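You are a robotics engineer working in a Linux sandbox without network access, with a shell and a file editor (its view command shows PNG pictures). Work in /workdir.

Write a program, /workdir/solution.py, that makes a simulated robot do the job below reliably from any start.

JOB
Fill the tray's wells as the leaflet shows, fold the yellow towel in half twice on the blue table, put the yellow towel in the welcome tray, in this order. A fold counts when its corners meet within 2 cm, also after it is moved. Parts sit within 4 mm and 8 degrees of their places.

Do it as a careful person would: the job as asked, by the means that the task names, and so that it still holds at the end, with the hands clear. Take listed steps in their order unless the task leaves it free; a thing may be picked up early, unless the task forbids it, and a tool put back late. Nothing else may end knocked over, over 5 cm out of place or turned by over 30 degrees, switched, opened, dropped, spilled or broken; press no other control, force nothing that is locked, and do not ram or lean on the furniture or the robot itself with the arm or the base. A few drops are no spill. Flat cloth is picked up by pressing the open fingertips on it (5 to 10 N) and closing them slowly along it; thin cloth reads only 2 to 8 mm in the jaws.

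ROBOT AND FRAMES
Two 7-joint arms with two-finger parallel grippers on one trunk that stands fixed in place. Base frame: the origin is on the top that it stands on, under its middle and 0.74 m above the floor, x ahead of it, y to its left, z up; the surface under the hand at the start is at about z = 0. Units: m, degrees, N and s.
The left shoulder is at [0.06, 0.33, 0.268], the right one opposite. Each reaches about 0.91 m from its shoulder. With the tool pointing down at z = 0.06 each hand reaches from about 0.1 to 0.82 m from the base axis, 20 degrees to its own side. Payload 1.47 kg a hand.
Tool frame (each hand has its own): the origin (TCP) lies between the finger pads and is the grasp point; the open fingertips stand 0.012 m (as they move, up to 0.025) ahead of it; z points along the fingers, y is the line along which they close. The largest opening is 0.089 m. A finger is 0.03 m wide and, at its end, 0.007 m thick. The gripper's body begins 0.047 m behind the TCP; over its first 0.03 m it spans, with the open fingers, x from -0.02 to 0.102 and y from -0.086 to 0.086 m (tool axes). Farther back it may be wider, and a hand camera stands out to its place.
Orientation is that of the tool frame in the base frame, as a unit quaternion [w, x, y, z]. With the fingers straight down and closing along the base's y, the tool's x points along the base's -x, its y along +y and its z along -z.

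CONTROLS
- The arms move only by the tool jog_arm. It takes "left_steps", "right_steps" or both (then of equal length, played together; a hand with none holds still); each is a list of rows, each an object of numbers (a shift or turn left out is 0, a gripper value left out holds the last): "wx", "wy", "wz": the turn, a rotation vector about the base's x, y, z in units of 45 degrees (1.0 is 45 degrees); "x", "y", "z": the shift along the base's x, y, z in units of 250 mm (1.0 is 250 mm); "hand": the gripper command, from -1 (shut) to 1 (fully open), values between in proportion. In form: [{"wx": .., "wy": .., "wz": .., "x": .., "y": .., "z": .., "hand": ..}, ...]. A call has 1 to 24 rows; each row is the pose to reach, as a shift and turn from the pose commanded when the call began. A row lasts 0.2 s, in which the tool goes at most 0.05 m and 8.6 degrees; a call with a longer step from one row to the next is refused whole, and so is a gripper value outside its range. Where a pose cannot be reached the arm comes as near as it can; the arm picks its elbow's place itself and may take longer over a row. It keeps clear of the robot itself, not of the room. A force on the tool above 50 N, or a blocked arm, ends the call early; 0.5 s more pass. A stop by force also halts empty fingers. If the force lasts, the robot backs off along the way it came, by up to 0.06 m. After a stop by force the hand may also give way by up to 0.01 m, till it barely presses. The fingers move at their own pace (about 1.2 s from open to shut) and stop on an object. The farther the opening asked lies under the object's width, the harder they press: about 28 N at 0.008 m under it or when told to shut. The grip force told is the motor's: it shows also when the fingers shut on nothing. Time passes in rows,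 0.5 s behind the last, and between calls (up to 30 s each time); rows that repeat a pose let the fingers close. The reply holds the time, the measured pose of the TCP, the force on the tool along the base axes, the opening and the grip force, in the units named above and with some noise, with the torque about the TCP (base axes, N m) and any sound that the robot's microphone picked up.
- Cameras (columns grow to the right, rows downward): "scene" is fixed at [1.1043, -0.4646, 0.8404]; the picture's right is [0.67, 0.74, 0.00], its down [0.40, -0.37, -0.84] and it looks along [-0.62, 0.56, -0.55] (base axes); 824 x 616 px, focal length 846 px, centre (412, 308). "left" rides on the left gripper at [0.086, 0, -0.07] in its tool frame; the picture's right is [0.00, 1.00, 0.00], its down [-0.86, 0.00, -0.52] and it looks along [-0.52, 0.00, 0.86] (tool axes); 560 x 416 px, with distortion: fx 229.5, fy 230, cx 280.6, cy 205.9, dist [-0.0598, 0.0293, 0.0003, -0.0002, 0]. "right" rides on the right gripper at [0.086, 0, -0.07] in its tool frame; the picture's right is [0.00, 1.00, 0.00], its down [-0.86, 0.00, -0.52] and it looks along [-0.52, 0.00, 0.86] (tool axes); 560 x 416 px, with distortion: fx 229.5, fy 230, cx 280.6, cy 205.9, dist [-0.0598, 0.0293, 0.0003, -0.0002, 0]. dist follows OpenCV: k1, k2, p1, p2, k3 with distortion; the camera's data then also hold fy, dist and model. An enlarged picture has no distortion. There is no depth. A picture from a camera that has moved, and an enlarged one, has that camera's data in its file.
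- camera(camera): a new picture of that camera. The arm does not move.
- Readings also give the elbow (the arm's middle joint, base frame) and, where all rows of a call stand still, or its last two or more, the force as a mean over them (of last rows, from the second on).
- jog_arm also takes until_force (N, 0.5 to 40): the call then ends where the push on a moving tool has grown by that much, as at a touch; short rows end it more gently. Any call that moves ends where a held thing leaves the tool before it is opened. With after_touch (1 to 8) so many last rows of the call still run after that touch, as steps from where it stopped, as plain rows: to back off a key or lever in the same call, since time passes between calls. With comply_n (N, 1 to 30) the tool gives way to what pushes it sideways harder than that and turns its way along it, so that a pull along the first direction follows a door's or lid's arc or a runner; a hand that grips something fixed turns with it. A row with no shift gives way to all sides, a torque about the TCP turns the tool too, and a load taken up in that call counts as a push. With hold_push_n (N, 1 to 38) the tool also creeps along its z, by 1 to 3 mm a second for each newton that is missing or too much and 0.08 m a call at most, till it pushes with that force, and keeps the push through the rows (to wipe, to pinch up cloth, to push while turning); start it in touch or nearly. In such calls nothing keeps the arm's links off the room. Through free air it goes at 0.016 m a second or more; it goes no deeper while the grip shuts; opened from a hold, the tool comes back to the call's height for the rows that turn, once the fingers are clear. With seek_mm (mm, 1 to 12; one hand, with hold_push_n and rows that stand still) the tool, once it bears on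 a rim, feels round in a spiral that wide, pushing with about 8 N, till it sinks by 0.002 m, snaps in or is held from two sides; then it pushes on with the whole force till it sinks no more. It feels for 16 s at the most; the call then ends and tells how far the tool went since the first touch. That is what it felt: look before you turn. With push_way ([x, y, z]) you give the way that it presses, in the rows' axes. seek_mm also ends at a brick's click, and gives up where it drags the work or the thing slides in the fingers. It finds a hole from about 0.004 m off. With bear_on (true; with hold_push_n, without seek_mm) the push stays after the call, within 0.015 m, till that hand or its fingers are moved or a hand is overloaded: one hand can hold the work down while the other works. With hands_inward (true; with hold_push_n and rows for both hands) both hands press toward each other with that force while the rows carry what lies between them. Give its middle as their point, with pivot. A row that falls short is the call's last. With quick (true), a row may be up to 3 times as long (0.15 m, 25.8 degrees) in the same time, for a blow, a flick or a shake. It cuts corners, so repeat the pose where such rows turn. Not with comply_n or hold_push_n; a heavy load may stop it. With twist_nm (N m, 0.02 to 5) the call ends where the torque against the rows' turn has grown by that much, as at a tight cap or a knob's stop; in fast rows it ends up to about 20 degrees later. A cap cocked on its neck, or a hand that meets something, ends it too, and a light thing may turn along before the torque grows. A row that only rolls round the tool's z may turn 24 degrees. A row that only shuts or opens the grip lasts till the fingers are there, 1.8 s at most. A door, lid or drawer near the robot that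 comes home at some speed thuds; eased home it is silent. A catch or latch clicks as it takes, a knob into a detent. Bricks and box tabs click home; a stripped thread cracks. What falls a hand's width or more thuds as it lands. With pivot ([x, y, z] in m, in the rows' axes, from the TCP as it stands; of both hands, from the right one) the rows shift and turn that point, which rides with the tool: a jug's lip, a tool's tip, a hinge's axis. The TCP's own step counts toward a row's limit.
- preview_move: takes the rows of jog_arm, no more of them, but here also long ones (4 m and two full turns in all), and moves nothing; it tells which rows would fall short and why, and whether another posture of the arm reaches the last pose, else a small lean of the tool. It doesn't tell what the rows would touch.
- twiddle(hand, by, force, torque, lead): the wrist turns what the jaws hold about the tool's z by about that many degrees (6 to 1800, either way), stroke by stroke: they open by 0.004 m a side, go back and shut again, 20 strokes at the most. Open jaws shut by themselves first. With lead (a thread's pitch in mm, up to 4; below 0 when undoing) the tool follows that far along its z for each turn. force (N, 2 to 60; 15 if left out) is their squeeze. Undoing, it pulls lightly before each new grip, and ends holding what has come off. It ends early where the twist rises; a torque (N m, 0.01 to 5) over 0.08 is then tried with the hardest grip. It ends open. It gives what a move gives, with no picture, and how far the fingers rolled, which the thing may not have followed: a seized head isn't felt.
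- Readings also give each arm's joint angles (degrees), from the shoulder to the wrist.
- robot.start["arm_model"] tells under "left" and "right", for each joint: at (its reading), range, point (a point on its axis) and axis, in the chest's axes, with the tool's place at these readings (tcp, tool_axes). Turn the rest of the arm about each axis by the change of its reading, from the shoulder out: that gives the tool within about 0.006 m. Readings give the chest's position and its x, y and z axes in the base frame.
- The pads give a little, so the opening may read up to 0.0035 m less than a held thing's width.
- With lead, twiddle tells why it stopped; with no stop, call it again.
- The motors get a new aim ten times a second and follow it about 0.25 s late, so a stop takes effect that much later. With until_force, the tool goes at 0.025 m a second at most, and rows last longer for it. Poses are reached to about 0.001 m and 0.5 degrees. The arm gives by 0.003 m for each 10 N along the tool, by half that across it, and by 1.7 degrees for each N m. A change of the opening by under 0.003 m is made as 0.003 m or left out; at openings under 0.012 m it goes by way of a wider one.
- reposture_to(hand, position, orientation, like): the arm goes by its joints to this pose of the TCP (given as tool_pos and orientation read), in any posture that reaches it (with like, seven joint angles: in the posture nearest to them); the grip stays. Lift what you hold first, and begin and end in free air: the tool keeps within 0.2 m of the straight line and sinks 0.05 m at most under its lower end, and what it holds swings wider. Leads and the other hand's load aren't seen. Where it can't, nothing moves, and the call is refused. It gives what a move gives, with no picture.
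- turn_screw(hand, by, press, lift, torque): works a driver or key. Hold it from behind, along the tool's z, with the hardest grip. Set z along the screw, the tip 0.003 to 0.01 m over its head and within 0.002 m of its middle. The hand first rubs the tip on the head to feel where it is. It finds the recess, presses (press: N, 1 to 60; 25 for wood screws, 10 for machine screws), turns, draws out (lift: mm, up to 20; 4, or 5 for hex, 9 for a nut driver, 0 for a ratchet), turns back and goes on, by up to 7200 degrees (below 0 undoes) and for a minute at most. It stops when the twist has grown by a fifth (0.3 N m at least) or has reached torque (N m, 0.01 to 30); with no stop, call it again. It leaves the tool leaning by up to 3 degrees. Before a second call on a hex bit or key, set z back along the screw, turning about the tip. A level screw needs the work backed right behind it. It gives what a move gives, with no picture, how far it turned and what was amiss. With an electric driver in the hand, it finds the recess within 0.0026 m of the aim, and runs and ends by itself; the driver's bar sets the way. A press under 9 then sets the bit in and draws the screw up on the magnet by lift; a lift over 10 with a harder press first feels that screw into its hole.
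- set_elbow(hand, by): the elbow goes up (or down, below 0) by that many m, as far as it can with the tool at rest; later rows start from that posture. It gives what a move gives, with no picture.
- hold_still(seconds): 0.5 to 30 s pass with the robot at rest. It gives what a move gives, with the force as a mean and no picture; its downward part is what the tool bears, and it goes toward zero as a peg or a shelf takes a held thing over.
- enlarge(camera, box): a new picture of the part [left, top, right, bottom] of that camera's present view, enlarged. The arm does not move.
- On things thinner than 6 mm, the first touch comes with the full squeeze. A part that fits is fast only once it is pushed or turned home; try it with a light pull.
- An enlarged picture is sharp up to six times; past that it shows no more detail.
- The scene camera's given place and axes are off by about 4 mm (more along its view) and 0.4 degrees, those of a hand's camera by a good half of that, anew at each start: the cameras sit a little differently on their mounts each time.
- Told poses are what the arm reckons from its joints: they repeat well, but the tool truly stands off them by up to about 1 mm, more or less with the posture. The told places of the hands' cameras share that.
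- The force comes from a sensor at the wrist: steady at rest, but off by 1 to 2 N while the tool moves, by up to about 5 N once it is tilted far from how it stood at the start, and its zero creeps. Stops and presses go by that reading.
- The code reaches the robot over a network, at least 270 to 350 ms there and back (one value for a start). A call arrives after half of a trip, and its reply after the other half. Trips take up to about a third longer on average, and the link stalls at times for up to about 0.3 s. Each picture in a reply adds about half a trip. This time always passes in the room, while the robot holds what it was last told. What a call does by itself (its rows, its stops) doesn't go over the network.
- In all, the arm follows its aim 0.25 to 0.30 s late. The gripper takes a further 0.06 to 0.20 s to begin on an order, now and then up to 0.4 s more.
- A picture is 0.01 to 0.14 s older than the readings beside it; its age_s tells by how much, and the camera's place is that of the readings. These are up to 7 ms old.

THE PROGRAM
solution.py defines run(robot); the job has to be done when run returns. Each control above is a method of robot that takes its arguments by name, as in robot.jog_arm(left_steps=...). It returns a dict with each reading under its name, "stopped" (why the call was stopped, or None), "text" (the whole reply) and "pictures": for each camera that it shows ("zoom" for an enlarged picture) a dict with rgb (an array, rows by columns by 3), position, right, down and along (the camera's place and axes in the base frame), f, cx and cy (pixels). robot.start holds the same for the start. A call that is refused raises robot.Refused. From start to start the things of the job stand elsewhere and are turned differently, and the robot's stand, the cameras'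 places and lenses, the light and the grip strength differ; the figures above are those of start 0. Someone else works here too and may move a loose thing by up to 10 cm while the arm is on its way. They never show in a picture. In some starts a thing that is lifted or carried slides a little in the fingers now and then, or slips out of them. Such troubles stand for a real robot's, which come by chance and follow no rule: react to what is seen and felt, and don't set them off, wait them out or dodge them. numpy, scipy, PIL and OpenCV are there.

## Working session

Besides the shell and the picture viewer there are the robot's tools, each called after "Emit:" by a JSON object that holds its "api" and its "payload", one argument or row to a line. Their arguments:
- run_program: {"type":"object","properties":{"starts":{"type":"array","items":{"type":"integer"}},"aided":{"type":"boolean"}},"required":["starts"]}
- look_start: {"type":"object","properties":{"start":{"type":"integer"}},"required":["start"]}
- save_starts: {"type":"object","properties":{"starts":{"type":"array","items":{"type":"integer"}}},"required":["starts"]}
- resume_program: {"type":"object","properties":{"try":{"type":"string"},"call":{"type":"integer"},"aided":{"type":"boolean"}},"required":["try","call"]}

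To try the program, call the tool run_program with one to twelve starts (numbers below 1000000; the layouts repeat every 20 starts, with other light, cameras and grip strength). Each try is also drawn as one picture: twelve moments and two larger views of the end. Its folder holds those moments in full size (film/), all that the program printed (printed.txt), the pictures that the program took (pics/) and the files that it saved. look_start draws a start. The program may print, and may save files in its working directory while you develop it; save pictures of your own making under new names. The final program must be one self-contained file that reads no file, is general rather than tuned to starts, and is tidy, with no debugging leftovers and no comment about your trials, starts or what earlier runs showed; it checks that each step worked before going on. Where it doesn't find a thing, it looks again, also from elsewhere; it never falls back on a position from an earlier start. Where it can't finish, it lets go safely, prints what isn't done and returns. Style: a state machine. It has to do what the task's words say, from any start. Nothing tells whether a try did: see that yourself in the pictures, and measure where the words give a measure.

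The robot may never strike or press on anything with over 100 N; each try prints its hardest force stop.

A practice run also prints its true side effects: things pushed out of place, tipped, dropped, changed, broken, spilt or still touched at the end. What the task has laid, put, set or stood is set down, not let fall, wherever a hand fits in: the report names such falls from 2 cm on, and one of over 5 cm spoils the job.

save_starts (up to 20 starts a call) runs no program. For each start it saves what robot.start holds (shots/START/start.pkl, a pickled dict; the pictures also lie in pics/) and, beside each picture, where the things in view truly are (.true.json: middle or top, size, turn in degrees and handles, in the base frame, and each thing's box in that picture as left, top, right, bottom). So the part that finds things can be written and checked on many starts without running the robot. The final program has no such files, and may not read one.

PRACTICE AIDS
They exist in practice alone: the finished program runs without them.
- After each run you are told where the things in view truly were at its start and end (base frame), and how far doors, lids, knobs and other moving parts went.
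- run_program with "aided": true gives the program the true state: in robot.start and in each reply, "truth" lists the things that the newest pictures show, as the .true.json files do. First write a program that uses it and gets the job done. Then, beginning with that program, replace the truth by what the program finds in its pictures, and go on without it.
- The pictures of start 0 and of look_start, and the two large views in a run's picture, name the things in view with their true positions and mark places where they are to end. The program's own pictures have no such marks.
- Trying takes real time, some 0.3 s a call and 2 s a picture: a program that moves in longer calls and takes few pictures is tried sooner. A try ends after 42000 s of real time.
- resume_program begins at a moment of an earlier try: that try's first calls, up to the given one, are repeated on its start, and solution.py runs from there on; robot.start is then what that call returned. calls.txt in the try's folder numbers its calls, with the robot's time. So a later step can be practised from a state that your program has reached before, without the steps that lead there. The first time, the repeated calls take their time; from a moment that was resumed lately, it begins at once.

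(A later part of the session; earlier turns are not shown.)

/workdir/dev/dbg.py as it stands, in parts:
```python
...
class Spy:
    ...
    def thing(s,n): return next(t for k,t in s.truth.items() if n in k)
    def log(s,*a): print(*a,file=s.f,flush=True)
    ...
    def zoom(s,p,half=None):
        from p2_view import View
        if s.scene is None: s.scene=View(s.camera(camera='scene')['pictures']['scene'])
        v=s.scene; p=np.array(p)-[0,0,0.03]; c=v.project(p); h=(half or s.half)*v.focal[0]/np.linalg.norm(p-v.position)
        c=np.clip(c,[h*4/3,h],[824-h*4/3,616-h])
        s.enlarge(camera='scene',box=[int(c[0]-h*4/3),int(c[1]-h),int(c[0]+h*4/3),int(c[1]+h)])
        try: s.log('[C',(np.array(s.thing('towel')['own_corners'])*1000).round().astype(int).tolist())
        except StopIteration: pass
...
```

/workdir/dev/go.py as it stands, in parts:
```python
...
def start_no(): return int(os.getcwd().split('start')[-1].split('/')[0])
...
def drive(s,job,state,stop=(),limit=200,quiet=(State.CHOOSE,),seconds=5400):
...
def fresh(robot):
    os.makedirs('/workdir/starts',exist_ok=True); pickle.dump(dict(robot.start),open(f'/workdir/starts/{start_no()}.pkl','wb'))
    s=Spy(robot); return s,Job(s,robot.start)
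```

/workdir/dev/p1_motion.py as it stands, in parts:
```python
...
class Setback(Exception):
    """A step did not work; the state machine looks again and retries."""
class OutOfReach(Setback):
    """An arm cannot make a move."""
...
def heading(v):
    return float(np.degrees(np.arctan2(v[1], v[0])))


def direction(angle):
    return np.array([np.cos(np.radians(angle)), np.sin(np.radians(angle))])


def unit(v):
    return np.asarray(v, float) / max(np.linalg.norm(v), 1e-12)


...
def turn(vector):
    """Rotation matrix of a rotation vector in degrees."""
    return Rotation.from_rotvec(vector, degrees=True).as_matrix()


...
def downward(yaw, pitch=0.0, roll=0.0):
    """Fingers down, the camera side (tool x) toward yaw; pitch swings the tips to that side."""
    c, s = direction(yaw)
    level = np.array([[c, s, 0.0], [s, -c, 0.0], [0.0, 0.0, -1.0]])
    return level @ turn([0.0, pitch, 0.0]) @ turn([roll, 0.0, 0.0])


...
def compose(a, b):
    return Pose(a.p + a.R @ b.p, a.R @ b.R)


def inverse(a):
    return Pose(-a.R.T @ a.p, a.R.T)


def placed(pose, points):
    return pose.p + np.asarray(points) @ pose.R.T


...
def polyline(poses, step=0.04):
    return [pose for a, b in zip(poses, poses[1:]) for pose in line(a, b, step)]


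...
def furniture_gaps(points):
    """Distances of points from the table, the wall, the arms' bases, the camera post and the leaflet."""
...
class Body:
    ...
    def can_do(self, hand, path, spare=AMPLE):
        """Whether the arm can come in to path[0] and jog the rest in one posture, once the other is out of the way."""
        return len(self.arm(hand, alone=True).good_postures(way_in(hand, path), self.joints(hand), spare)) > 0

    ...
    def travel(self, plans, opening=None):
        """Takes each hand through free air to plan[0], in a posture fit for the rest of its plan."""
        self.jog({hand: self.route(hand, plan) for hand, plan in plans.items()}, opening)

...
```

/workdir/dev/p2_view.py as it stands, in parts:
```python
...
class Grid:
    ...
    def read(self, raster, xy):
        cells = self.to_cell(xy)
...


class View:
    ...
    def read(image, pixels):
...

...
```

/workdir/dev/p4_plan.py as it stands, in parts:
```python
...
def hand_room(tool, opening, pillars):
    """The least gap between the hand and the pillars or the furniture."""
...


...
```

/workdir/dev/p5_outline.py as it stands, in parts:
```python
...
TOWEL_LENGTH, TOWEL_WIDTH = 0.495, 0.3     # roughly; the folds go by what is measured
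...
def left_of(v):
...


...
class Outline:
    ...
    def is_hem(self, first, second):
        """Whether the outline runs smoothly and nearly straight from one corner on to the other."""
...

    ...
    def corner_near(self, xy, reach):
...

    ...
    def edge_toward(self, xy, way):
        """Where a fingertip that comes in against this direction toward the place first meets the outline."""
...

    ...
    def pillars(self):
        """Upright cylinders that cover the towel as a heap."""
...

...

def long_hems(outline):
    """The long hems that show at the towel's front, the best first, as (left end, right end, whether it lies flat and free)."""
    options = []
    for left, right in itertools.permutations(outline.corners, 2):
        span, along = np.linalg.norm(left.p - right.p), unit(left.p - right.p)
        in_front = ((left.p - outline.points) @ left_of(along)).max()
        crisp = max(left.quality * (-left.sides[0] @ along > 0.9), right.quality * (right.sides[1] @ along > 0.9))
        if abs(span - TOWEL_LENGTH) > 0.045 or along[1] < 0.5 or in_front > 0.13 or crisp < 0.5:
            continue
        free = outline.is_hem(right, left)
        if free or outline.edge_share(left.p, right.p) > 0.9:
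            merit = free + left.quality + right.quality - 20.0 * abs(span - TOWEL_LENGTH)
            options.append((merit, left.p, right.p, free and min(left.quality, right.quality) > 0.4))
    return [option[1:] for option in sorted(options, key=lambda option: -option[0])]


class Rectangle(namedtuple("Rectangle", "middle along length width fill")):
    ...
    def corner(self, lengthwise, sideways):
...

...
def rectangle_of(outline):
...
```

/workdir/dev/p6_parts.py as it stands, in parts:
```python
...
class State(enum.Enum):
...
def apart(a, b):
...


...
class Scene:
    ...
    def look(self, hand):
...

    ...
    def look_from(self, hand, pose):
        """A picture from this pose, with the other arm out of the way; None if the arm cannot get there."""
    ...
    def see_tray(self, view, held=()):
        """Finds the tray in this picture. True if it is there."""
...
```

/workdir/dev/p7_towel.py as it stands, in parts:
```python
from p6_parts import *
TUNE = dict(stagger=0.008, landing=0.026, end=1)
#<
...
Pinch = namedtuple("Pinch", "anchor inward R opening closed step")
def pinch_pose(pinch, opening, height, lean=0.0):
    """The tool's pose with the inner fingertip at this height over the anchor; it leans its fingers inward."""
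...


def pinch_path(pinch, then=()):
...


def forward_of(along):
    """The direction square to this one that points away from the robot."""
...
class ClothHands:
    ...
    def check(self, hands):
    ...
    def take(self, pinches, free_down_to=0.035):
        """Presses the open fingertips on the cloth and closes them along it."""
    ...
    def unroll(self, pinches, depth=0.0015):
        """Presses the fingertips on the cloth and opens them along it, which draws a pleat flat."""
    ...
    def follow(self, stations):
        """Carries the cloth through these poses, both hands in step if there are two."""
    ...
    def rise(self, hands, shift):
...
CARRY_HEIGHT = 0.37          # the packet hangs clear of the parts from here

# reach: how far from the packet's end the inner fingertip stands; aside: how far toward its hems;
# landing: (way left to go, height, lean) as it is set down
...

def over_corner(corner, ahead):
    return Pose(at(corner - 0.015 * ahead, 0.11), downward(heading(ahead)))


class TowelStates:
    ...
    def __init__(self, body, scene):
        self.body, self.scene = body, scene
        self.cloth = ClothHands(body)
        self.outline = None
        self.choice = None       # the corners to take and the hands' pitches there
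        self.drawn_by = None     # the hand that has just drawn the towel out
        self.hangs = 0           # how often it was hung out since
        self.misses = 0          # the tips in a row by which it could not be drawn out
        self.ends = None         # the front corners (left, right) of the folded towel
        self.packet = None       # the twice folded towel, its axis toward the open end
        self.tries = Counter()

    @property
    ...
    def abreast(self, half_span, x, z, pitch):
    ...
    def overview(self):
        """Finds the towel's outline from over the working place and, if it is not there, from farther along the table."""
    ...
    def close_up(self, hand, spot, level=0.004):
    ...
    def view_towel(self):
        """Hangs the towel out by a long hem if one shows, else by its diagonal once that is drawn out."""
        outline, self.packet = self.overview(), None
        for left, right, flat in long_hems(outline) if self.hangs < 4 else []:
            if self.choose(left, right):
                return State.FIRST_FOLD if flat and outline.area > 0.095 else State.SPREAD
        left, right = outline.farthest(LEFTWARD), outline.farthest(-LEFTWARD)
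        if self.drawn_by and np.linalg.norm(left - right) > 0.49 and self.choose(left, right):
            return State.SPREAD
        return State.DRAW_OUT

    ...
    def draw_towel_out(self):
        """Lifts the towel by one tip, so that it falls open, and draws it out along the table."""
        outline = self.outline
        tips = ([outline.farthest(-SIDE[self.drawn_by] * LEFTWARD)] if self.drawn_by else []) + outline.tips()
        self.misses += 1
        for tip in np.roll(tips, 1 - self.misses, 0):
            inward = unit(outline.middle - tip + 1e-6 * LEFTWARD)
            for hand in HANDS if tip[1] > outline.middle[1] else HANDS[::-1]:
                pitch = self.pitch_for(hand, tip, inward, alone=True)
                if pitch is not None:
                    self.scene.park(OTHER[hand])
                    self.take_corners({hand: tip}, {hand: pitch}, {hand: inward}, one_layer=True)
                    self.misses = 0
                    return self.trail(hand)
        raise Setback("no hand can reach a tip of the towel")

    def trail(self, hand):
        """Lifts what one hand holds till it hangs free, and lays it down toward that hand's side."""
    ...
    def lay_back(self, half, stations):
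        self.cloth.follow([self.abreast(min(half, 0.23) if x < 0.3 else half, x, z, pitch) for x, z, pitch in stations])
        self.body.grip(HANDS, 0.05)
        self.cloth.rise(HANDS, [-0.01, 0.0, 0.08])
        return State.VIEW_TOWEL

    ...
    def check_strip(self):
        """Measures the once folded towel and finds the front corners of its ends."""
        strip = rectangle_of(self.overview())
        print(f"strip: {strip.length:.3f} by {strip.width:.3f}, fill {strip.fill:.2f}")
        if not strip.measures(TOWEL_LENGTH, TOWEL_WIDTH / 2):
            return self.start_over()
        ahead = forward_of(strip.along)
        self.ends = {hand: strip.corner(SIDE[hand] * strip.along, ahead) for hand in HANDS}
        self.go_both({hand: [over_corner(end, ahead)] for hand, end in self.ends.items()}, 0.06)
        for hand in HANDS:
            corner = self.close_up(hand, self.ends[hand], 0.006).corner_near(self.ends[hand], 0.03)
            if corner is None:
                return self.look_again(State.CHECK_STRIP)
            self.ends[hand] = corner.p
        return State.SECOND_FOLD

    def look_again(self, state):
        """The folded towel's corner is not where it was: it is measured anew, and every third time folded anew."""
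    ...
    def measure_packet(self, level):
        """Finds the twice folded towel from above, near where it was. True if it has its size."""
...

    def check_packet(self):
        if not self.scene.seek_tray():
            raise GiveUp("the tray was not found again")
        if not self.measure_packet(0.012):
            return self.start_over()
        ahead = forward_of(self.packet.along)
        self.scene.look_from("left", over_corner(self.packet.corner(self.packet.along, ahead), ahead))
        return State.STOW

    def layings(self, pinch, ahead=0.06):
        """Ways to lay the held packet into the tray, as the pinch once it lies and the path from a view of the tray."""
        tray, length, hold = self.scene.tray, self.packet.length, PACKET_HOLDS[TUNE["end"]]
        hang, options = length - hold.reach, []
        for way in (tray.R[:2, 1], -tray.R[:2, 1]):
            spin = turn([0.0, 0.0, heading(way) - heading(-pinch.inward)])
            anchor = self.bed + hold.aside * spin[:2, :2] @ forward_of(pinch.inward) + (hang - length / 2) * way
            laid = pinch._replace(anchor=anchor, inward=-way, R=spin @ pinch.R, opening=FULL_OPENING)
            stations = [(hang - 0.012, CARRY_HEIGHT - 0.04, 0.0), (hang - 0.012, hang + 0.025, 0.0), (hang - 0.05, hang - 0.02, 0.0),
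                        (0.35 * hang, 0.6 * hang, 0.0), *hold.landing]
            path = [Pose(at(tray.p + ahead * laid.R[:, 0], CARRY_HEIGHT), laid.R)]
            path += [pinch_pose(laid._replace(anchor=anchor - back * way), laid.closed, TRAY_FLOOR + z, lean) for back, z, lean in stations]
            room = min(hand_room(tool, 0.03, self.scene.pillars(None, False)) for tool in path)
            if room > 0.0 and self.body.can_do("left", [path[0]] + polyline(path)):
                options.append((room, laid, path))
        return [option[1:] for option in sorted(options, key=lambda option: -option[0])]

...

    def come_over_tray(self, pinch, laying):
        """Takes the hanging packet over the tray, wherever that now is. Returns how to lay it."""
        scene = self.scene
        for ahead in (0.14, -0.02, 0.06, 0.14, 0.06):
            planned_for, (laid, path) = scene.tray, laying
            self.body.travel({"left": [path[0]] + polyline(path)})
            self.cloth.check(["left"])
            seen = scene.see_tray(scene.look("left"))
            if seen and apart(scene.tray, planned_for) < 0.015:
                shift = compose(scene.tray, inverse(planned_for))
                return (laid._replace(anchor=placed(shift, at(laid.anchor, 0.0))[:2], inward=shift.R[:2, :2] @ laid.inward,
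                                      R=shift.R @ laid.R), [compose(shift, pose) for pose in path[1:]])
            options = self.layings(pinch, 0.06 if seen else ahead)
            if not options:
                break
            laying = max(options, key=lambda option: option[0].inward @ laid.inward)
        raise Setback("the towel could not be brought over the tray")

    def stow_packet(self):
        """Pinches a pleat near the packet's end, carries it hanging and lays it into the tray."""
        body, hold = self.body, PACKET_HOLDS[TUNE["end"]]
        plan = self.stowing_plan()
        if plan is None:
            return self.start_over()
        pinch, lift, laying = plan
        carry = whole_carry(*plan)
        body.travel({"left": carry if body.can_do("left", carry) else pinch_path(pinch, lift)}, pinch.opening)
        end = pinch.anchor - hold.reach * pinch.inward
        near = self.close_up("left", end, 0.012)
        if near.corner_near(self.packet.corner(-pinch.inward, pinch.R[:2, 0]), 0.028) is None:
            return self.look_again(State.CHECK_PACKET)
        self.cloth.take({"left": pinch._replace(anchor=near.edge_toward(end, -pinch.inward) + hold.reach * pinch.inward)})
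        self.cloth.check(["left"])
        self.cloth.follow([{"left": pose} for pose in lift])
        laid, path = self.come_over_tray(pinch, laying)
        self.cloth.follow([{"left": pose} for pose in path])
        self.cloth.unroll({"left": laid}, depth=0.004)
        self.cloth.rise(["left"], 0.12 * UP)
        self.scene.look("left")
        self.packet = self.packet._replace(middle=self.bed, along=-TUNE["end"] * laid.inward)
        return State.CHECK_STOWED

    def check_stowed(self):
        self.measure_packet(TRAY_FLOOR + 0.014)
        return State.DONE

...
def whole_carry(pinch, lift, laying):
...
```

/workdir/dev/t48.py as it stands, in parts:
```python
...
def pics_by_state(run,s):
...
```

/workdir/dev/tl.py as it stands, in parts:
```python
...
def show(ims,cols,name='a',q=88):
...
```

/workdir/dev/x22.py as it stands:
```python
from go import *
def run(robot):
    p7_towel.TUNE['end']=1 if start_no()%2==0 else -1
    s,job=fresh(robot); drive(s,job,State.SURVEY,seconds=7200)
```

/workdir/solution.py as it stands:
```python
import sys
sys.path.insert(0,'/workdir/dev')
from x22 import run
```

```bash
cd /workdir/dev; python3 - <<'E'
s=open('p5_outline.py').read()
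s=s.replace('''def long_hems(outline):
    """The long hems that show at the towel's front, the best first, as (left end, right end, whether it lies flat and free)."""
''','''def long_hems(outline, slack):
    """The long hems that show at the towel's front, the best first, as (left end, right end, whether it lies flat and free).

    Their ends may be nearer together by `slack` than those of a straight hem.
    """
''')
s=s.replace('''        if abs(span - TOWEL_LENGTH) > 0.045 or along[1] < 0.5 or in_front > 0.13 or crisp < 0.5:
            continue
        free = outline.is_hem(right, left)
''','''        if not -slack < span - TOWEL_LENGTH < 0.045 or along[1] < 0.5 or in_front > 0.15 or crisp < 0.5:
            continue
        free = span > TOWEL_LENGTH - 0.045 and outline.is_hem(right, left)
''')
open('p5_outline.py','w').write(s)

s=open('p7_towel.py').read()
s=s.replace("TUNE = dict(stagger=0.008, landing=0.026, end=1)","TUNE = dict(stagger=0.008, landing=0.026, lay='B1')")
s=s.replace("long_hems(outline) if self.hangs < 4 else []","long_hems(outline, 0.095 if self.hangs == 1 else 0.045) if self.hangs < 4 else []")
s=s.replace("self.abreast(min(half, 0.23) if x < 0.3 else half, x, z, pitch) for x, z, pitch in stations])",
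            "self.abreast(half - 0.4 * max(0.0, half - 0.23) * (x < 0.3), x, z, pitch) for x, z, pitch in stations])")
a=s.index("# reach: how far from the packet's end"); b=s.index("def over_corner")
s=s[:a]+'''PLEAT_REACH = 0.1            # how far from the packet's closed end the inner fingertip stands
LAYING = {"B1": [(0.10, 0.04), (0.05, 0.0), (-0.045, -0.02)],
          "B2": [(0.03, 0.05), (0.01, 0.01), (-0.045, -0.02)],
          "B3": [(0.07, 0.04), (0.04, 0.01), (-0.02, -0.01)],
          "A": [(-0.012, 0.025), (-0.05, -0.02), (-0.1, -0.062)]}


'''+s[b:]
a=s.index("    def layings(self"); b=s.index("    def come_over_tray")
s=s[:a]+'''    def has_room(self, path, opening):
        return min(hand_room(tool, opening, self.scene.pillars(None, False)) for tool in path) > 0.0

    def layings(self, pinch, ahead=0.06):
        """Ways to lay the held packet into the tray, as the pinch once it lies and the path from a view of the tray.

        The hanging end is drawn in over the rim, so that all its layers trail alike.
        """
        tray, length = self.scene.tray, self.packet.length
        hang, options = length - PLEAT_REACH, []
        stations = [(hang + back, TRAY_FLOOR + hang + up) for back, up in LAYING[TUNE["lay"]]]
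        stations = [(stations[0][0], CARRY_HEIGHT - 0.035), *stations, (0.0, TRAY_FLOOR + 0.035)]
        for way in (tray.R[:2, 1], -tray.R[:2, 1]):
            R = turn([0.0, 0.0, heading(way) - heading(pinch.inward)]) @ pinch.R
            laid = pinch._replace(anchor=self.bed + (length / 2 - hang) * way, inward=way, R=R, opening=FULL_OPENING)
            path = [Pose(at(tray.p + ahead * R[:, 0], CARRY_HEIGHT), R)]
            path += [pinch_pose(laid._replace(anchor=laid.anchor + back * way), laid.closed, z) for back, z in stations]
            hanging = [at(path[1].p[:2] + 0.025 * way + aside * left_of(way), 0.03) for aside in (-0.08, 0.0, 0.08)]
            if (furniture_gaps(np.array(hanging)).min() > 0.0 and self.has_room(path, 0.03)
                    and self.body.can_do("left", [path[0]] + polyline(path))):
                options.append((laid, path))
        return options

    def stowing_plans(self):
        """Ways for the left hand to take the packet and lay it, as (pinch, lift, laying); those in one posture first."""
        along, hang, plans = self.packet.along, self.packet.length - PLEAT_REACH, []
        anchor = self.packet.middle + (self.packet.length / 2 - hang) * along
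        for facing in (forward_of(along), -forward_of(along)):
            pinch = Pinch(anchor, along, downward(heading(facing)), 0.085, 0.02, 0.0)
            lift = [pinch_pose(pinch._replace(anchor=anchor + back * along), pinch.closed, z)
                    for back, z in ((0.02, 0.08), (0.6 * hang, hang), (0.9 * hang, hang + 0.06), (0.9 * hang, CARRY_HEIGHT - 0.025))]
            if self.has_room(pinch_path(pinch), pinch.opening) and self.body.can_do("left", pinch_path(pinch, lift)):
                plans += [(pinch, lift, laying) for laying in self.layings(pinch)]
        return sorted(plans, key=lambda plan: not self.body.can_do("left", whole_carry(*plan)))

    def come_over_packet(self):
        """Takes the left hand over the packet, if possible in a posture that lasts for the whole carry. Returns the plan."""
        plans = self.stowing_plans()
        ways = [(plan, whole_carry(*plan)) for plan in plans] + [(plan, pinch_path(*plan[:2])) for plan in plans]
        for plan, way in ways:
            with contextlib.suppress(OutOfReach):
                if self.body.can_do("left", way):
                    self.body.travel({"left": way}, plan[0].opening)
                    return plan
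        raise OutOfReach("the left hand cannot take the folded towel to the tray")

'''+s[b:]
a=s.index("    def come_over_tray"); b=s.index("    def check_stowed")
s=s[:a]+'''    def come_over_tray(self, pinch, laying):
        """Takes the hanging packet over the tray, wherever that now is. Returns how to lay it."""
        scene = self.scene
        for ahead in (0.14, -0.02, 0.06, 0.14, 0.06):
            planned_for, (laid, path) = scene.tray, laying
            try:
                self.body.travel({"left": [path[0]] + polyline(path)})
            except OutOfReach:
                seen, wanted = False, -laid.inward
            else:
                self.cloth.check(["left"])
                seen, wanted = scene.see_tray(scene.look("left")), laid.inward
            if seen and apart(scene.tray, planned_for) < 0.015:
                shift = compose(scene.tray, inverse(planned_for))
                return (laid._replace(anchor=placed(shift, at(laid.anchor, 0.0))[:2], inward=shift.R[:2, :2] @ laid.inward,
                                      R=shift.R @ laid.R), [compose(shift, pose) for pose in path[1:]])
            options = self.layings(pinch, 0.06 if seen else ahead)
            if not options:
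                break
            laying = max(options, key=lambda option: option[0].inward @ wanted)
        raise Setback("the towel could not be brought over the tray")

    def stow_packet(self):
        """Pinches a pleat near the packet's closed end, carries it hanging and lays it into the tray."""
        pinch, lift, laying = self.come_over_packet()
        end = pinch.anchor - PLEAT_REACH * pinch.inward
        near = self.close_up("left", end, 0.012)
        if near.corner_near(self.packet.corner(-pinch.inward, pinch.R[:2, 0]), 0.028) is None:
            return self.look_again(self.checkpoint)
        self.cloth.take({"left": pinch._replace(anchor=near.edge_toward(end, -pinch.inward) + PLEAT_REACH * pinch.inward)})
        self.cloth.check(["left"])
        self.cloth.follow([{"left": pose} for pose in lift])
        laid, path = self.come_over_tray(pinch, laying)
        self.cloth.follow([{"left": pose} for pose in path])
        self.cloth.unroll({"left": laid}, depth=0.004)
        self.cloth.rise(["left"], 0.12 * UP)
        self.packet = self.packet._replace(middle=self.bed, along=laid.inward)
        return State.CHECK_STOWED

'''+s[b:]
s=s.replace('''        self.packet = None       # the twice folded towel, its axis toward the open end
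''','''        self.packet = None       # the twice folded towel, its axis toward the open end
        self.checkpoint = State.VIEW_TOWEL       # the state that looks at the towel anew after a setback
''')
s=s.replace('''        outline, self.packet = self.overview(), None
''','''        self.checkpoint, self.packet = State.VIEW_TOWEL, None
        outline = self.overview()
''')
s=s.replace('''        strip = rectangle_of(self.overview())
''','''        self.checkpoint = State.CHECK_STRIP
        strip = rectangle_of(self.overview())
''')
s=s.replace('''    def check_packet(self):
''','''    def check_packet(self):
        self.checkpoint = State.CHECK_PACKET
''')
s=s.replace('''            self.trail(hand)
        return State.VIEW_TOWEL
''','''            return self.trail(hand)
        return self.checkpoint if self.checkpoint is State.VIEW_TOWEL else self.look_again(self.checkpoint)
''')
open('p7_towel.py','w').write(s)
E
grep -n "def pillars" -A8 p6_parts.py | head -12; time python3 t45.py "lay='B1'" 2>&1 | cut -c1-200
```

```text
97:    def pillars(self, but, heap=True):
98-        """Upright cylinders that cover the other parts and the towel."""
99-        things = [(part, pose) for part, pose in [*self.places.items(), *self.in_wells()] if part is not but]
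100-        clear = np.full(len(self.heap), heap)
101-        for pose in self.places.values():
102-            clear &= np.linalg.norm(self.heap[:, :2] - pose.p[:2], axis=1) > 0.04
103-        return np.vstack([[[*SHOULDER["left"], 0.05, 0.3]], self.heap[clear], *(part.pillars(pose) for part, pose in things)])
104-
105-    def find_near(self, part, views, pose, reach):
0 [23 63] -168 SECOND_FO: CHECK_PAC: STOW:RR CHECK_STO: DONE [0.26, 0.37] []
1 [24 68] 78 SECOND_FO: CHECK_PAC: STOW:RR CHECK_STO: DONE [0.23, 0.26] []
2 [28 59] 89 SECOND_FO: CHECK_PAC: STOW:RR CHECK_STO: DONE [0.26, 0.37] []
3 [28 71] 125 SECOND_FO: CHECK_PAC: STOW: RECOVER: CHECK_PAC: STOW: RECOVER: CHECK_PACKET [] ['STOW: the left hand cannot take the folded towel to the tray', 'STOW: the left hand cannot take the folde
4 [27 62] -23 SECOND_FO: CHECK_PAC: STOW:RR CHECK_STO: DONE [0.35, 0.36] []
5 [25 59] -104 SECOND_FO: CHECK_PAC: STOW:RR CHECK_STO: DONE [0.36, 0.36] []
6 [24 63] 163 SECOND_FO: CHECK_PAC: STOW:RR CHECK_STO: DONE [0.36, 0.35] []
7 [26 71] -23 SECOND_FO: CHECK_PAC: STOW:RR CHECK_STO: DONE [0.35, 0.37] []
8 [26 59] 16 SECOND_FO: CHECK_PAC: STOW:RR CHECK_STO: DONE [0.36, 0.35] []
9 [27 60] 64 SECOND_FO: CHECK_PAC: STOW:RR CHECK_STO: DONE [0.23, 0.26] []
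10 [31 49] -172 SECOND_FO: CHECK_PAC: STOW:RR CHECK_STO: DONE [0.34, 0.35] []
11 [28 67] 71 SECOND_FO: CHECK_PAC: STOW:RR CHECK_STO: DONE [0.23, 0.26] []
12 [24 60] -11 SECOND_FO: CHECK_PAC: STOW:RR CHECK_STO: DONE [0.35, 0.36] []
13 [27 70] 8 SECOND_FO: CHECK_PAC: STOW:RR CHECK_STO: DONE [0.37, 0.35] []
14 [29 63] 66 SECOND_FO: CHECK_PAC: STOW:RR CHECK_STO: DONE [0.23, 0.26] []
15 [27 62] -125 SECOND_FO: CHECK_PAC: STOW:RR CHECK_STO: DONE [0.23, 0.26] []
16 [24 66] -13 SECOND_FO: CHECK_PAC: STOW:RR CHECK_STO: DONE [0.35, 0.37] []
17 [24 61] 14 SECOND_FO: CHECK_PAC: STOW:RR CHECK_STO: DONE [0.35, 0.36] []
18 [27 59] -77 SECOND_FO: CHECK_PAC: STOW:RR CHECK_STO: DONE [0.37, 0.35] []
19 [26 62] -120 SECOND_FO: CHECK_PAC: STOW:RR CHECK_STO: DONE [0.23, 0.26] []
real	1m9.670s
user	1m6.979s
sys	0m2.039s
```

```bash
cd /workdir/dev; python3 - <<'E'
s=open('p7_towel.py').read()
s=s.replace("stations = [(stations[0][0], CARRY_HEIGHT - 0.035), *stations, (0.0, TRAY_FLOOR + 0.035)]","stations = [(0.7 * hang, CARRY_HEIGHT - 0.05), *stations, (0.0, TRAY_FLOOR + 0.035)]")
s=s.replace("hanging = [at(path[1].p[:2]","hanging = [at(path[2].p[:2]")
open('p7_towel.py','w').write(s)
E
for v in B1 B2; do python3 t45.py "lay='$v'" "(3,7,13,11,1)" 2>&1 | cut -c1-120; done
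```

```text
3 [28 71] 125 SECOND_FO: CHECK_PAC: STOW:RR CHECK_STO: DONE [0.23, 0.26] []
7 [26 71] -23 SECOND_FO: CHECK_PAC: STOW:RR CHECK_STO:R DONE [0.23, 0.26, 0.26] []
13 [27 70] 8 SECOND_FO: CHECK_PAC: STOW:RR CHECK_STO:R DONE [0.23, 0.26, 0.26] []
11 [28 67] 71 SECOND_FO: CHECK_PAC: STOW:RR CHECK_STO: DONE [0.23, 0.26] []
1 [24 68] 78 SECOND_FO: CHECK_PAC: STOW:RR CHECK_STO: DONE [0.23, 0.26] []
3 [28 71] 125 SECOND_FO: CHECK_PAC: STOW:RR CHECK_STO: DONE [0.23, 0.26] []
7 [26 71] -23 SECOND_FO: CHECK_PAC: STOW:RR CHECK_STO:R DONE [0.23, 0.26, 0.26] []
13 [27 70] 8 SECOND_FO: CHECK_PAC: STOW:RR CHECK_STO: DONE [0.23, 0.26] []
11 [28 67] 71 SECOND_FO: CHECK_PAC: STOW:RR CHECK_STO: DONE [0.23, 0.26] []
1 [24 68] 78 SECOND_FO: CHECK_PAC: STOW:RR CHECK_STO: DONE [0.23, 0.26] []
```

```bash
cd /workdir/dev; cat > x26.py <<'E'
from go import *
def layers(s,T,order,side):
    C=np.array(s.thing('towel')['own_corners'])[order]*1000; A=np.array([T.packet.along,side*left_of(T.packet.along)])
    D=np.linalg.norm(C[:,None,:2]-C[:,:2],axis=2).max(); L=(C[:,:2]-C[0,:2])@A.T
    return 'D%.0f '%D+' '.join('%d,%d,%d'%(*l.round(),c[2]) for l,c in zip(L,C))
def corner_looks(s,job,side,z):
    T=job.towel; P=T.packet; hem=side*left_of(P.along); c=P.corner(P.along,hem); out=unit(P.along+hem); s.corner_zoom=True
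    for yaw in (heading(out),heading(hem),heading(P.along)):
        pose=Pose(at(c+0.05*out-0.086*direction(yaw),z),downward(yaw))
        if T.has_room([pose],0.06) and job.body.can_do('left',[pose]) and job.scene.look_from('left',pose): break
    s.corner_zoom=False
def run(robot):
    n=start_no(); names=['B1','B2','B3']; p7_towel.TUNE['lay']=names[n%3]
    s,job=fresh(robot); T=job.towel; state=State.SURVEY; k=0
    drive(s,job,state,stop=(State.STOW,),seconds=5400)
    if T.packet is None: return
    side=-np.sign(T.packet.along[1]); corner_looks(s,job,side,0.115)
    order=np.argsort(np.array(s.thing('towel')['own_corners'])[:,2]); print('pre',layers(s,T,order,side))
    follow=T.cloth.follow
    def stepwise(stations):
        if len(stations)!=5: return follow(stations)
        for st in stations:
            follow([st]); s.zoom(np.array(s.last['left_tool_pos'])-[0,0,0.07],0.16)
    while k<5 and time.time()-s.t0<6300:
        p7_towel.TUNE['lay']=names[(n+k)%3]; T.cloth.follow=stepwise if k==2 else follow; k+=1; s.log('#','STOW',s.n); s.corner_zoom=False
        try:
            nxt=T.stow_packet()
            if nxt is not State.CHECK_STOWED: print('stow >',nxt.name); break
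            s.log('#','CHECK_STOWED',s.n); ok=T.measure_packet(TRAY_FLOOR+0.014); corner_looks(s,job,side,0.125)
            loc=job.scene.tray.R[:2,:2].T@(T.packet.middle-T.bed)*1000
            print(p7_towel.TUNE['lay'],layers(s,T,order,side),'at %d,%d'%(loc[0],(T.packet.middle-T.bed)@T.packet.along*1000),round(time.time()-s.t0))
            s.zoom(at(T.bed,0.04),0.13)
            if not ok: break
        except Setback as e: print(e); break
        except Exception: print(traceback.format_exc()[-600:]); break
E
cd ..; printf "import sys\nsys.path.insert(0,'/workdir/dev')\nfrom x26 import run\n" > solution.py; python3 -c "import solution"
```

```text
(no output)
```

Emit:
{"api": "run_program", "payload": {
  "starts": [22,24,25,30,32,35],
  "aided": true
}}

```text
start 22: the program ran to its end; ended at 598 s after 320 calls; force stops 0; side effects: none; picture: runs/045_start22/film.png
truly, at the start (base frame, m): oak welcome tray middle [0.279, 0.588, 0.017], turned 89.0 degrees; blue tooth tumbler middle [0.282, -0.175, 0.043], turned 56.0 degrees; little shampoo bottle middle [0.462, -0.266, 0.039], turned 36.0 degrees; little gel bottle middle [0.44, 0.154, 0.043], turned 27.0 degrees; wrapped rose soap middle [0.377, -0.16, 0.031], turned 74.0 degrees; yellow towel middle [0.32, 0.12, 0.022], its own corners [[0.247, 0.049, 0.009], [0.325, 0.209, 0.003], [0.337, 0.138, 0.063], [0.415, -0.011, 0.003]], 26% lying open; blue table top [0.17, 0.2, 0.0], turned 90.0 degrees; welcome tray top [0.279, 0.626, 0.006], turned 89.0 degrees
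truly, at the end (base frame, m): oak welcome tray middle [0.277, 0.589, 0.017], turned 89.0 degrees; blue tooth tumbler middle [0.158, 0.487, 0.049], turned -173.0 degrees; little shampoo bottle middle [0.226, 0.487, 0.045], turned -114.0 degrees; little gel bottle middle [0.279, 0.485, 0.049], turned 41.0 degrees; little lotion bottle middle [0.33, 0.484, 0.052], turned 61.0 degrees; wrapped rose soap middle [0.385, 0.482, 0.037], turned 89.0 degrees; yellow towel middle [0.391, 0.143, 0.012], its own corners [[0.457, 0.261, 0.015], [0.453, 0.27, 0.008], [0.456, 0.262, 0.003], [0.456, 0.261, 0.025]], 27% lying open; blue table top [0.17, 0.2, 0.0], turned 90.0 degrees; welcome tray top [0.278, 0.627, 0.006], turned 89.0 degrees
SEAT: the left hand fell short of its aim
sur tak:tuml sea set tak:tuml sea tak:shal sea rec set tak:shal sea sea tak:gell sea tak:lotl sea tak:soal sea che
192 VOWE o0.26 >DRAW
210 VOWE o0.47 >SPRE
226 VOWE o0.65 >DRAW
244 VOWE o0.56 >SPRE
259 VOWE o0.78 >FIRS
strip: 0.511 by 0.160, fill 0.93
289 CSTR strip 458,-236,10 457,256,8 459,249,3 458,-250,3 >SECO
packet: 0.256 by 0.165, fill 0.94
310 CPAC SPREAD 10 0,0,3 -3,8,8 1,-1,15 0,-1,25 >STOW
end STOW call 310 t 581 real 2853
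pre D10 0,0,3 8,-3,8 -1,1,15 -1,0,25
stow > CHECK_PACKET

start 24: the program ran to its end; ended at 229 s after 116 calls; force stops 0; side effects: none; picture: runs/045_start24/film.png
truly, at the start (base frame, m): oak welcome tray middle [0.273, 0.624, 0.017], turned -23.0 degrees; blue tooth tumbler middle [0.354, -0.118, 0.043], turned 166.0 degrees; little shampoo bottle middle [0.469, 0.168, 0.039], turned 167.0 degrees; little gel bottle middle [0.334, -0.006, 0.043], turned -125.0 degrees; little lotion bottle middle [0.443, -0.15, 0.046], turned 38.0 degrees; wrapped rose soap middle [0.193, 0.016, 0.031], turned -22.0 degrees; yellow towel middle [0.277, 0.201, 0.022], its own corners [[0.193, 0.143, 0.009], [0.295, 0.287, 0.003], [0.298, 0.216, 0.062], [0.348, 0.056, 0.003]], 25% lying open; welcome tray top [0.308, 0.609, 0.006], turned -23.0 degrees
truly, at the end (base frame, m): oak welcome tray middle [0.273, 0.624, 0.017], turned -23.0 degrees; blue tooth tumbler middle [0.354, -0.118, 0.043], turned 166.0 degrees; little shampoo bottle middle [0.469, 0.168, 0.039], turned 167.0 degrees; little gel bottle middle [0.334, -0.006, 0.043], turned -125.0 degrees; little lotion bottle middle [0.443, -0.15, 0.046], turned 38.0 degrees; wrapped rose soap middle [0.193, 0.016, 0.031], turned -22.0 degrees; yellow towel middle [0.277, 0.201, 0.022], its own corners [[0.193, 0.143, 0.009], [0.295, 0.287, 0.003], [0.298, 0.216, 0.062], [0.348, 0.056, 0.003]], 25% lying open; welcome tray top [0.308, 0.609, 0.006], turned -23.0 degrees
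GIVEUP the tumbler could not be put into its well
sur tak:tuml sea tak:tuml sea tak:tuml sea tak:tuml sea tak:tuml sea tak:tuml sea tak:tuml sea tak:tuml sea
end CHOOSE call 116 t 228 real 780

start 25: the program ran to its end; ended at 554 s after 296 calls; force stops 0; side effects: face towel is still touched; picture: runs/045_start25/film.png
truly, at the start (base frame, m): oak welcome tray middle [0.248, 0.593, 0.017], turned -104.0 degrees; blue tooth tumbler middle [0.211, -0.018, 0.043], turned -99.0 degrees; little shampoo bottle middle [0.409, 0.096, 0.039], turned -29.0 degrees; little gel bottle middle [0.424, 0.011, 0.043], turned -124.0 degrees; little lotion bottle middle [0.479, 0.168, 0.046], turned 62.0 degrees; wrapped rose soap middle [0.411, -0.125, 0.031], turned -126.0 degrees; yellow towel middle [0.298, 0.215, 0.022], its own corners [[0.217, 0.152, 0.008], [0.317, 0.3, 0.003], [0.284, 0.246, 0.063], [0.374, 0.067, 0.003]], 25% lying open; welcome tray top [0.239, 0.556, 0.006], turned -104.0 degrees
truly, at the end (base frame, m): oak welcome tray middle [0.249, 0.593, 0.017], turned -104.0 degrees; blue tooth tumbler middle [0.387, 0.665, 0.049], turned 140.0 degrees; little shampoo bottle middle [0.322, 0.682, 0.045], turned 149.0 degrees; little gel bottle middle [0.27, 0.696, 0.049], turned 82.0 degrees; little lotion bottle middle [0.221, 0.708, 0.052], turned -105.0 degrees; yellow towel middle [0.272, 0.552, 0.024], its own corners [[0.33, 0.459, 0.028], [0.338, 0.459, 0.009], [0.34, 0.458, 0.016], [0.346, 0.471, 0.021]], 17% lying open; blue table top [0.17, 0.3, 0.0], turned 90.0 degrees; welcome tray top [0.239, 0.556, 0.006], turned -104.0 degrees; welcome tray leaflet middle [-0.065, 0.691, 0.133], turned 91.0 degrees
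sur tak:tuml sea tak:shal sea tak:gell sea tak:lotl sea tak:soal sea che
115 VOWE o0.25 >DRAW
133 VOWE o0.45 >DRAW
159 VOWE o0.51 >SPRE
175 VOWE o0.62 >DRAW
193 VOWE o0.45 >SPRE
209 VOWE o0.80 >FIRS
strip: 0.508 by 0.162, fill 0.94
240 CSTR strip 440,-256,3 453,243,3 452,247,10 439,-246,9 >SECO
packet: 0.256 by 0.175, fill 0.89
261 CPAC SPREAD 8 0,0,3 -1,4,9 -1,3,15 -5,-3,28 >STOW
end STOW call 261 t 492 real 2816
pre D8 0,0,3 4,-1,9 3,-1,15 -3,-5,28
packet: 0.229 by 0.169, fill 0.90
B2 D20 0,0,9 2,1,16 5,-13,21 -9,2,31 at 7,10 3111
the left hand has lost the towel

start 30: the program ran to its end; ended at 843 s after 433 calls; force stops 0; side effects: none; picture: runs/045_start30/film.png
truly, at the start (base frame, m): oak welcome tray middle [0.308, 0.49, 0.017], turned -172.0 degrees; blue tooth tumbler middle [0.097, -0.13, 0.043], turned 95.0 degrees; little shampoo bottle middle [0.194, -0.315, 0.039], turned 138.0 degrees; little gel bottle middle [0.225, 0.0, 0.043], turned 18.0 degrees; little lotion bottle middle [0.015, -0.127, 0.046], turned -110.0 degrees; wrapped rose soap middle [0.422, -0.265, 0.031], turned -115.0 degrees; yellow towel middle [0.331, 0.113, 0.022], its own corners [[0.246, 0.057, 0.009], [0.351, 0.199, 0.003], [0.34, 0.132, 0.067], [0.403, -0.032, 0.003]], 26% lying open; welcome tray top [0.271, 0.485, 0.006], turned -172.0 degrees
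truly, at the end (base frame, m): oak welcome tray middle [0.308, 0.49, 0.017], turned -172.0 degrees; blue tooth tumbler middle [0.427, 0.389, 0.049], turned -114.0 degrees; little shampoo bottle middle [0.418, 0.456, 0.045], turned -74.0 degrees; little gel bottle middle [0.411, 0.509, 0.049], turned -175.0 degrees; little lotion bottle middle [0.404, 0.559, 0.052], turned -59.0 degrees; wrapped rose soap middle [0.396, 0.613, 0.037], turned 8.0 degrees; yellow towel middle [0.276, 0.493, 0.023], its own corners [[0.337, 0.61, 0.009], [0.327, 0.608, 0.033], [0.325, 0.607, 0.02], [0.332, 0.615, 0.014]], 22% lying open; blue table top [0.17, 0.2, 0.0], turned 90.0 degrees; welcome tray top [0.271, 0.484, 0.006], turned -172.0 degrees; welcome tray leaflet middle [-0.037, 0.64, 0.133], turned 88.0 degrees
TAKE: the left arm has no safe way there
sur tak:tuml sea tak:shal sea tak:gell sea tak:lotl sea tak:lotl rec tak:lotl sea tak:soal sea che
127 VOWE o0.26 >DRAW
145 VOWE o0.35 >DRAW
171 VOWE o0.46 >DRAW
189 VOWE o0.58 >SPRE
204 VOWE o0.66 >DRAW
DRAW_OUT: stopped in row 2 (right hand): the held thing left the tool
223 VOWE o0.68 >DRAW
241 VOWE o0.44 >SPRE
256 VOWE o0.65 >DRAW
274 VOWE o0.64 >SPRE
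289 VOWE o0.61 >DRAW
307 VOWE o0.43 >SPRE
329 VOWE o0.82 >SPRE
344 VOWE o0.79 >FIRS
strip: 0.517 by 0.159, fill 0.94
374 CSTR strip 461,198,3 457,-301,5 461,-283,10 458,207,8 >SECO
packet: 0.257 by 0.170, fill 0.94
397 CPAC SPREAD 10 0,0,3 -4,9,8 1,0,13 -6,1,29 >STOW
end STOW call 397 t 786 real 4020
pre D10 0,0,3 9,-4,8 0,1,13 1,-6,29
packet: 0.214 by 0.179, fill 0.86
packet: 0.216 by 0.175, fill 0.88
packet: 0.244 by 0.167, fill 0.85
B1 D12 0,0,9 6,-4,14 -1,-12,20 -1,-10,33 at 0,0 4276

start 32: the program ran to its end; ended at 582 s after 317 calls; force stops 0; side effects: face towel is still touched; picture: runs/045_start32/film.png
truly, at the start (base frame, m): oak welcome tray middle [0.236, 0.597, 0.017], turned -11.0 degrees; blue tooth tumbler middle [0.268, -0.116, 0.043], turned -103.0 degrees; little shampoo bottle middle [0.454, -0.154, 0.039], turned 117.0 degrees; little gel bottle middle [0.208, 0.112, 0.043], turned -108.0 degrees; little lotion bottle middle [0.226, -0.023, 0.046], turned 153.0 degrees; wrapped rose soap middle [0.3, -0.238, 0.031], turned -141.0 degrees; yellow towel middle [0.293, 0.185, 0.022], its own corners [[0.187, 0.163, 0.009], [0.324, 0.272, 0.003], [0.275, 0.224, 0.064], [0.39, 0.053, 0.007]], 25% lying open; blue table top [0.17, 0.3, 0.0], turned 90.0 degrees; welcome tray top [0.273, 0.59, 0.006], turned -11.0 degrees
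truly, at the end (base frame, m): oak welcome tray middle [0.236, 0.597, 0.017], turned -11.0 degrees; blue tooth tumbler middle [0.156, 0.731, 0.049], turned -123.0 degrees; little shampoo bottle middle [0.143, 0.666, 0.045], turned 83.0 degrees; little gel bottle middle [0.133, 0.613, 0.049], turned -93.0 degrees; little lotion bottle middle [0.123, 0.563, 0.052], turned 72.0 degrees; wrapped rose soap middle [0.112, 0.509, 0.037], turned -11.0 degrees; yellow towel middle [0.279, 0.618, 0.022], its own corners [[0.366, 0.689, 0.028], [0.36, 0.708, 0.012], [0.367, 0.701, 0.016], [0.35, 0.704, 0.022]], 19% lying open; blue table top [0.17, 0.3, 0.0], turned 90.0 degrees; welcome tray top [0.273, 0.59, 0.006], turned -11.0 degrees; welcome tray leaflet middle [-0.064, 0.638, 0.133], turned 90.0 degrees
sur tak:tuml sea tak:shal sea tak:gell sea tak:lotl sea tak:soal sea che
116 VOWE o0.25 >DRAW
142 VOWE o0.35 >DRAW
177 VOWE o0.51 >SPRE
192 VOWE o0.60 >DRAW
210 VOWE o0.42 >SPRE
225 VOWE o0.87 >FIRS
strip: 0.509 by 0.162, fill 0.95
256 CSTR strip 451,-254,3 457,244,5 453,249,10 448,-240,9 >SECO
packet: 0.256 by 0.172, fill 0.92
279 CPAC SPREAD 10 0,0,4 -3,5,9 -7,2,15 -7,-4,29 >STOW
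end STOW call 279 t 523 real 3078
pre D10 0,0,4 5,-3,9 2,-7,15 -4,-7,29
packet: 0.241 by 0.178, fill 0.88
B3 D22 0,0,12 -6,7,16 -6,-9,22 -17,10,29 at -5,4 3375
the left hand has lost the towel

start 35: the program ran to its end; ended at 689 s after 368 calls; force stops 0; side effects: none; picture: runs/045_start35/film.png
truly, at the start (base frame, m): oak welcome tray middle [0.271, 0.617, 0.017], turned -125.0 degrees; blue tooth tumbler middle [0.369, -0.002, 0.043], turned 28.0 degrees; little shampoo bottle middle [0.119, 0.052, 0.039], turned -55.0 degrees; little gel bottle middle [0.172, -0.123, 0.043], turned 168.0 degrees; little lotion bottle middle [0.38, -0.089, 0.046], turned -132.0 degrees; wrapped rose soap middle [0.308, -0.125, 0.031], turned 90.0 degrees; yellow towel middle [0.27, 0.221, 0.022], its own corners [[0.19, 0.161, 0.009], [0.289, 0.306, 0.003], [0.283, 0.238, 0.066], [0.344, 0.077, 0.003]], 25% lying open; blue table top [0.17, 0.3, 0.0], turned 90.0 degrees; welcome tray top [0.25, 0.586, 0.006], turned -125.0 degrees
truly, at the end (base frame, m): oak welcome tray middle [0.271, 0.617, 0.017], turned -125.0 degrees; blue tooth tumbler middle [0.426, 0.638, 0.049], turned -142.0 degrees; little shampoo bottle middle [0.371, 0.675, 0.045], turned -163.0 degrees; little gel bottle middle [0.327, 0.705, 0.049], turned 66.0 degrees; little lotion bottle middle [0.285, 0.734, 0.052], turned 64.0 degrees; wrapped rose soap middle [0.239, 0.765, 0.037], turned -125.0 degrees; yellow towel middle [0.247, 0.591, 0.024], its own corners [[0.264, 0.472, 0.023], [0.274, 0.468, 0.009], [0.272, 0.463, 0.015], [0.295, 0.476, 0.021]], 20% lying open; blue table top [0.17, 0.3, 0.0], turned 90.0 degrees; welcome tray top [0.25, 0.586,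 0.006], turned -125.0 degrees; welcome tray leaflet middle [-0.064, 0.67, 0.133], turned 90.0 degrees
SEAT: stopped in row 18 (left hand): the held thing left the tool
SEAT: stopped in row 12 (left hand): the held thing left the tool
sur tak:tuml sea tak:shal sea tak:gell sea rec sea tak:gell set tak:gell sea tak:lotl sea tak:soal sea rec sea tak:soal sea che
172 VOWE o0.25 >DRAW
190 VOWE o0.34 >DRAW
208 VOWE o0.52 >SPRE
223 VOWE o0.64 >DRAW
241 VOWE o0.46 >SPRE
256 VOWE o0.74 >FIRS
strip: 0.511 by 0.161, fill 0.93
287 CSTR strip 453,-243,3 439,255,3 443,261,8 455,-233,10 >SECO
packet: 0.256 by 0.165, fill 0.92
310 CPAC SPREAD 9 0,0,3 5,7,8 7,6,14 3,0,28 >STOW
end STOW call 310 t 587 real 2968
pre D9 0,0,3 7,5,8 6,7,14 0,3,28
packet: 0.237 by 0.162, fill 0.89
B3 D31 0,0,9 1,22,9 6,9,20 -15,27,27 at -4,9 3319
packet: 0.211 by 0.174, fill 0.88
packet: 0.201 by 0.185, fill 0.86
packet: 0.257 by 0.206, fill 0.63
B1 D31 0,0,9 1,5,15 13,-19,21 -10,3,23 at 0,0 3564
```

```bash
cd /workdir/dev; python3 - <<'E'
from t48 import *
ims=[]
for s in (25,30,32,35):
    for st,fs in pics_by_state('045',s):
        if st=='CHECK_STOWED':
            L=[f for f in fs if 'left' in f][:1]+[f for f in fs if 'zoom' in f][-2:]
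            for f in L:
                im=cv2.resize(cv2.imread(f),(420,315),interpolation=cv2.INTER_AREA); cv2.putText(im,f"s{s} {os.path.basename(f)}",(3,14),0,0.5,(0,0,255),1,cv2.LINE_AA); ims.append(im)
show(ims,3)
E
```

```text
(no output)
```

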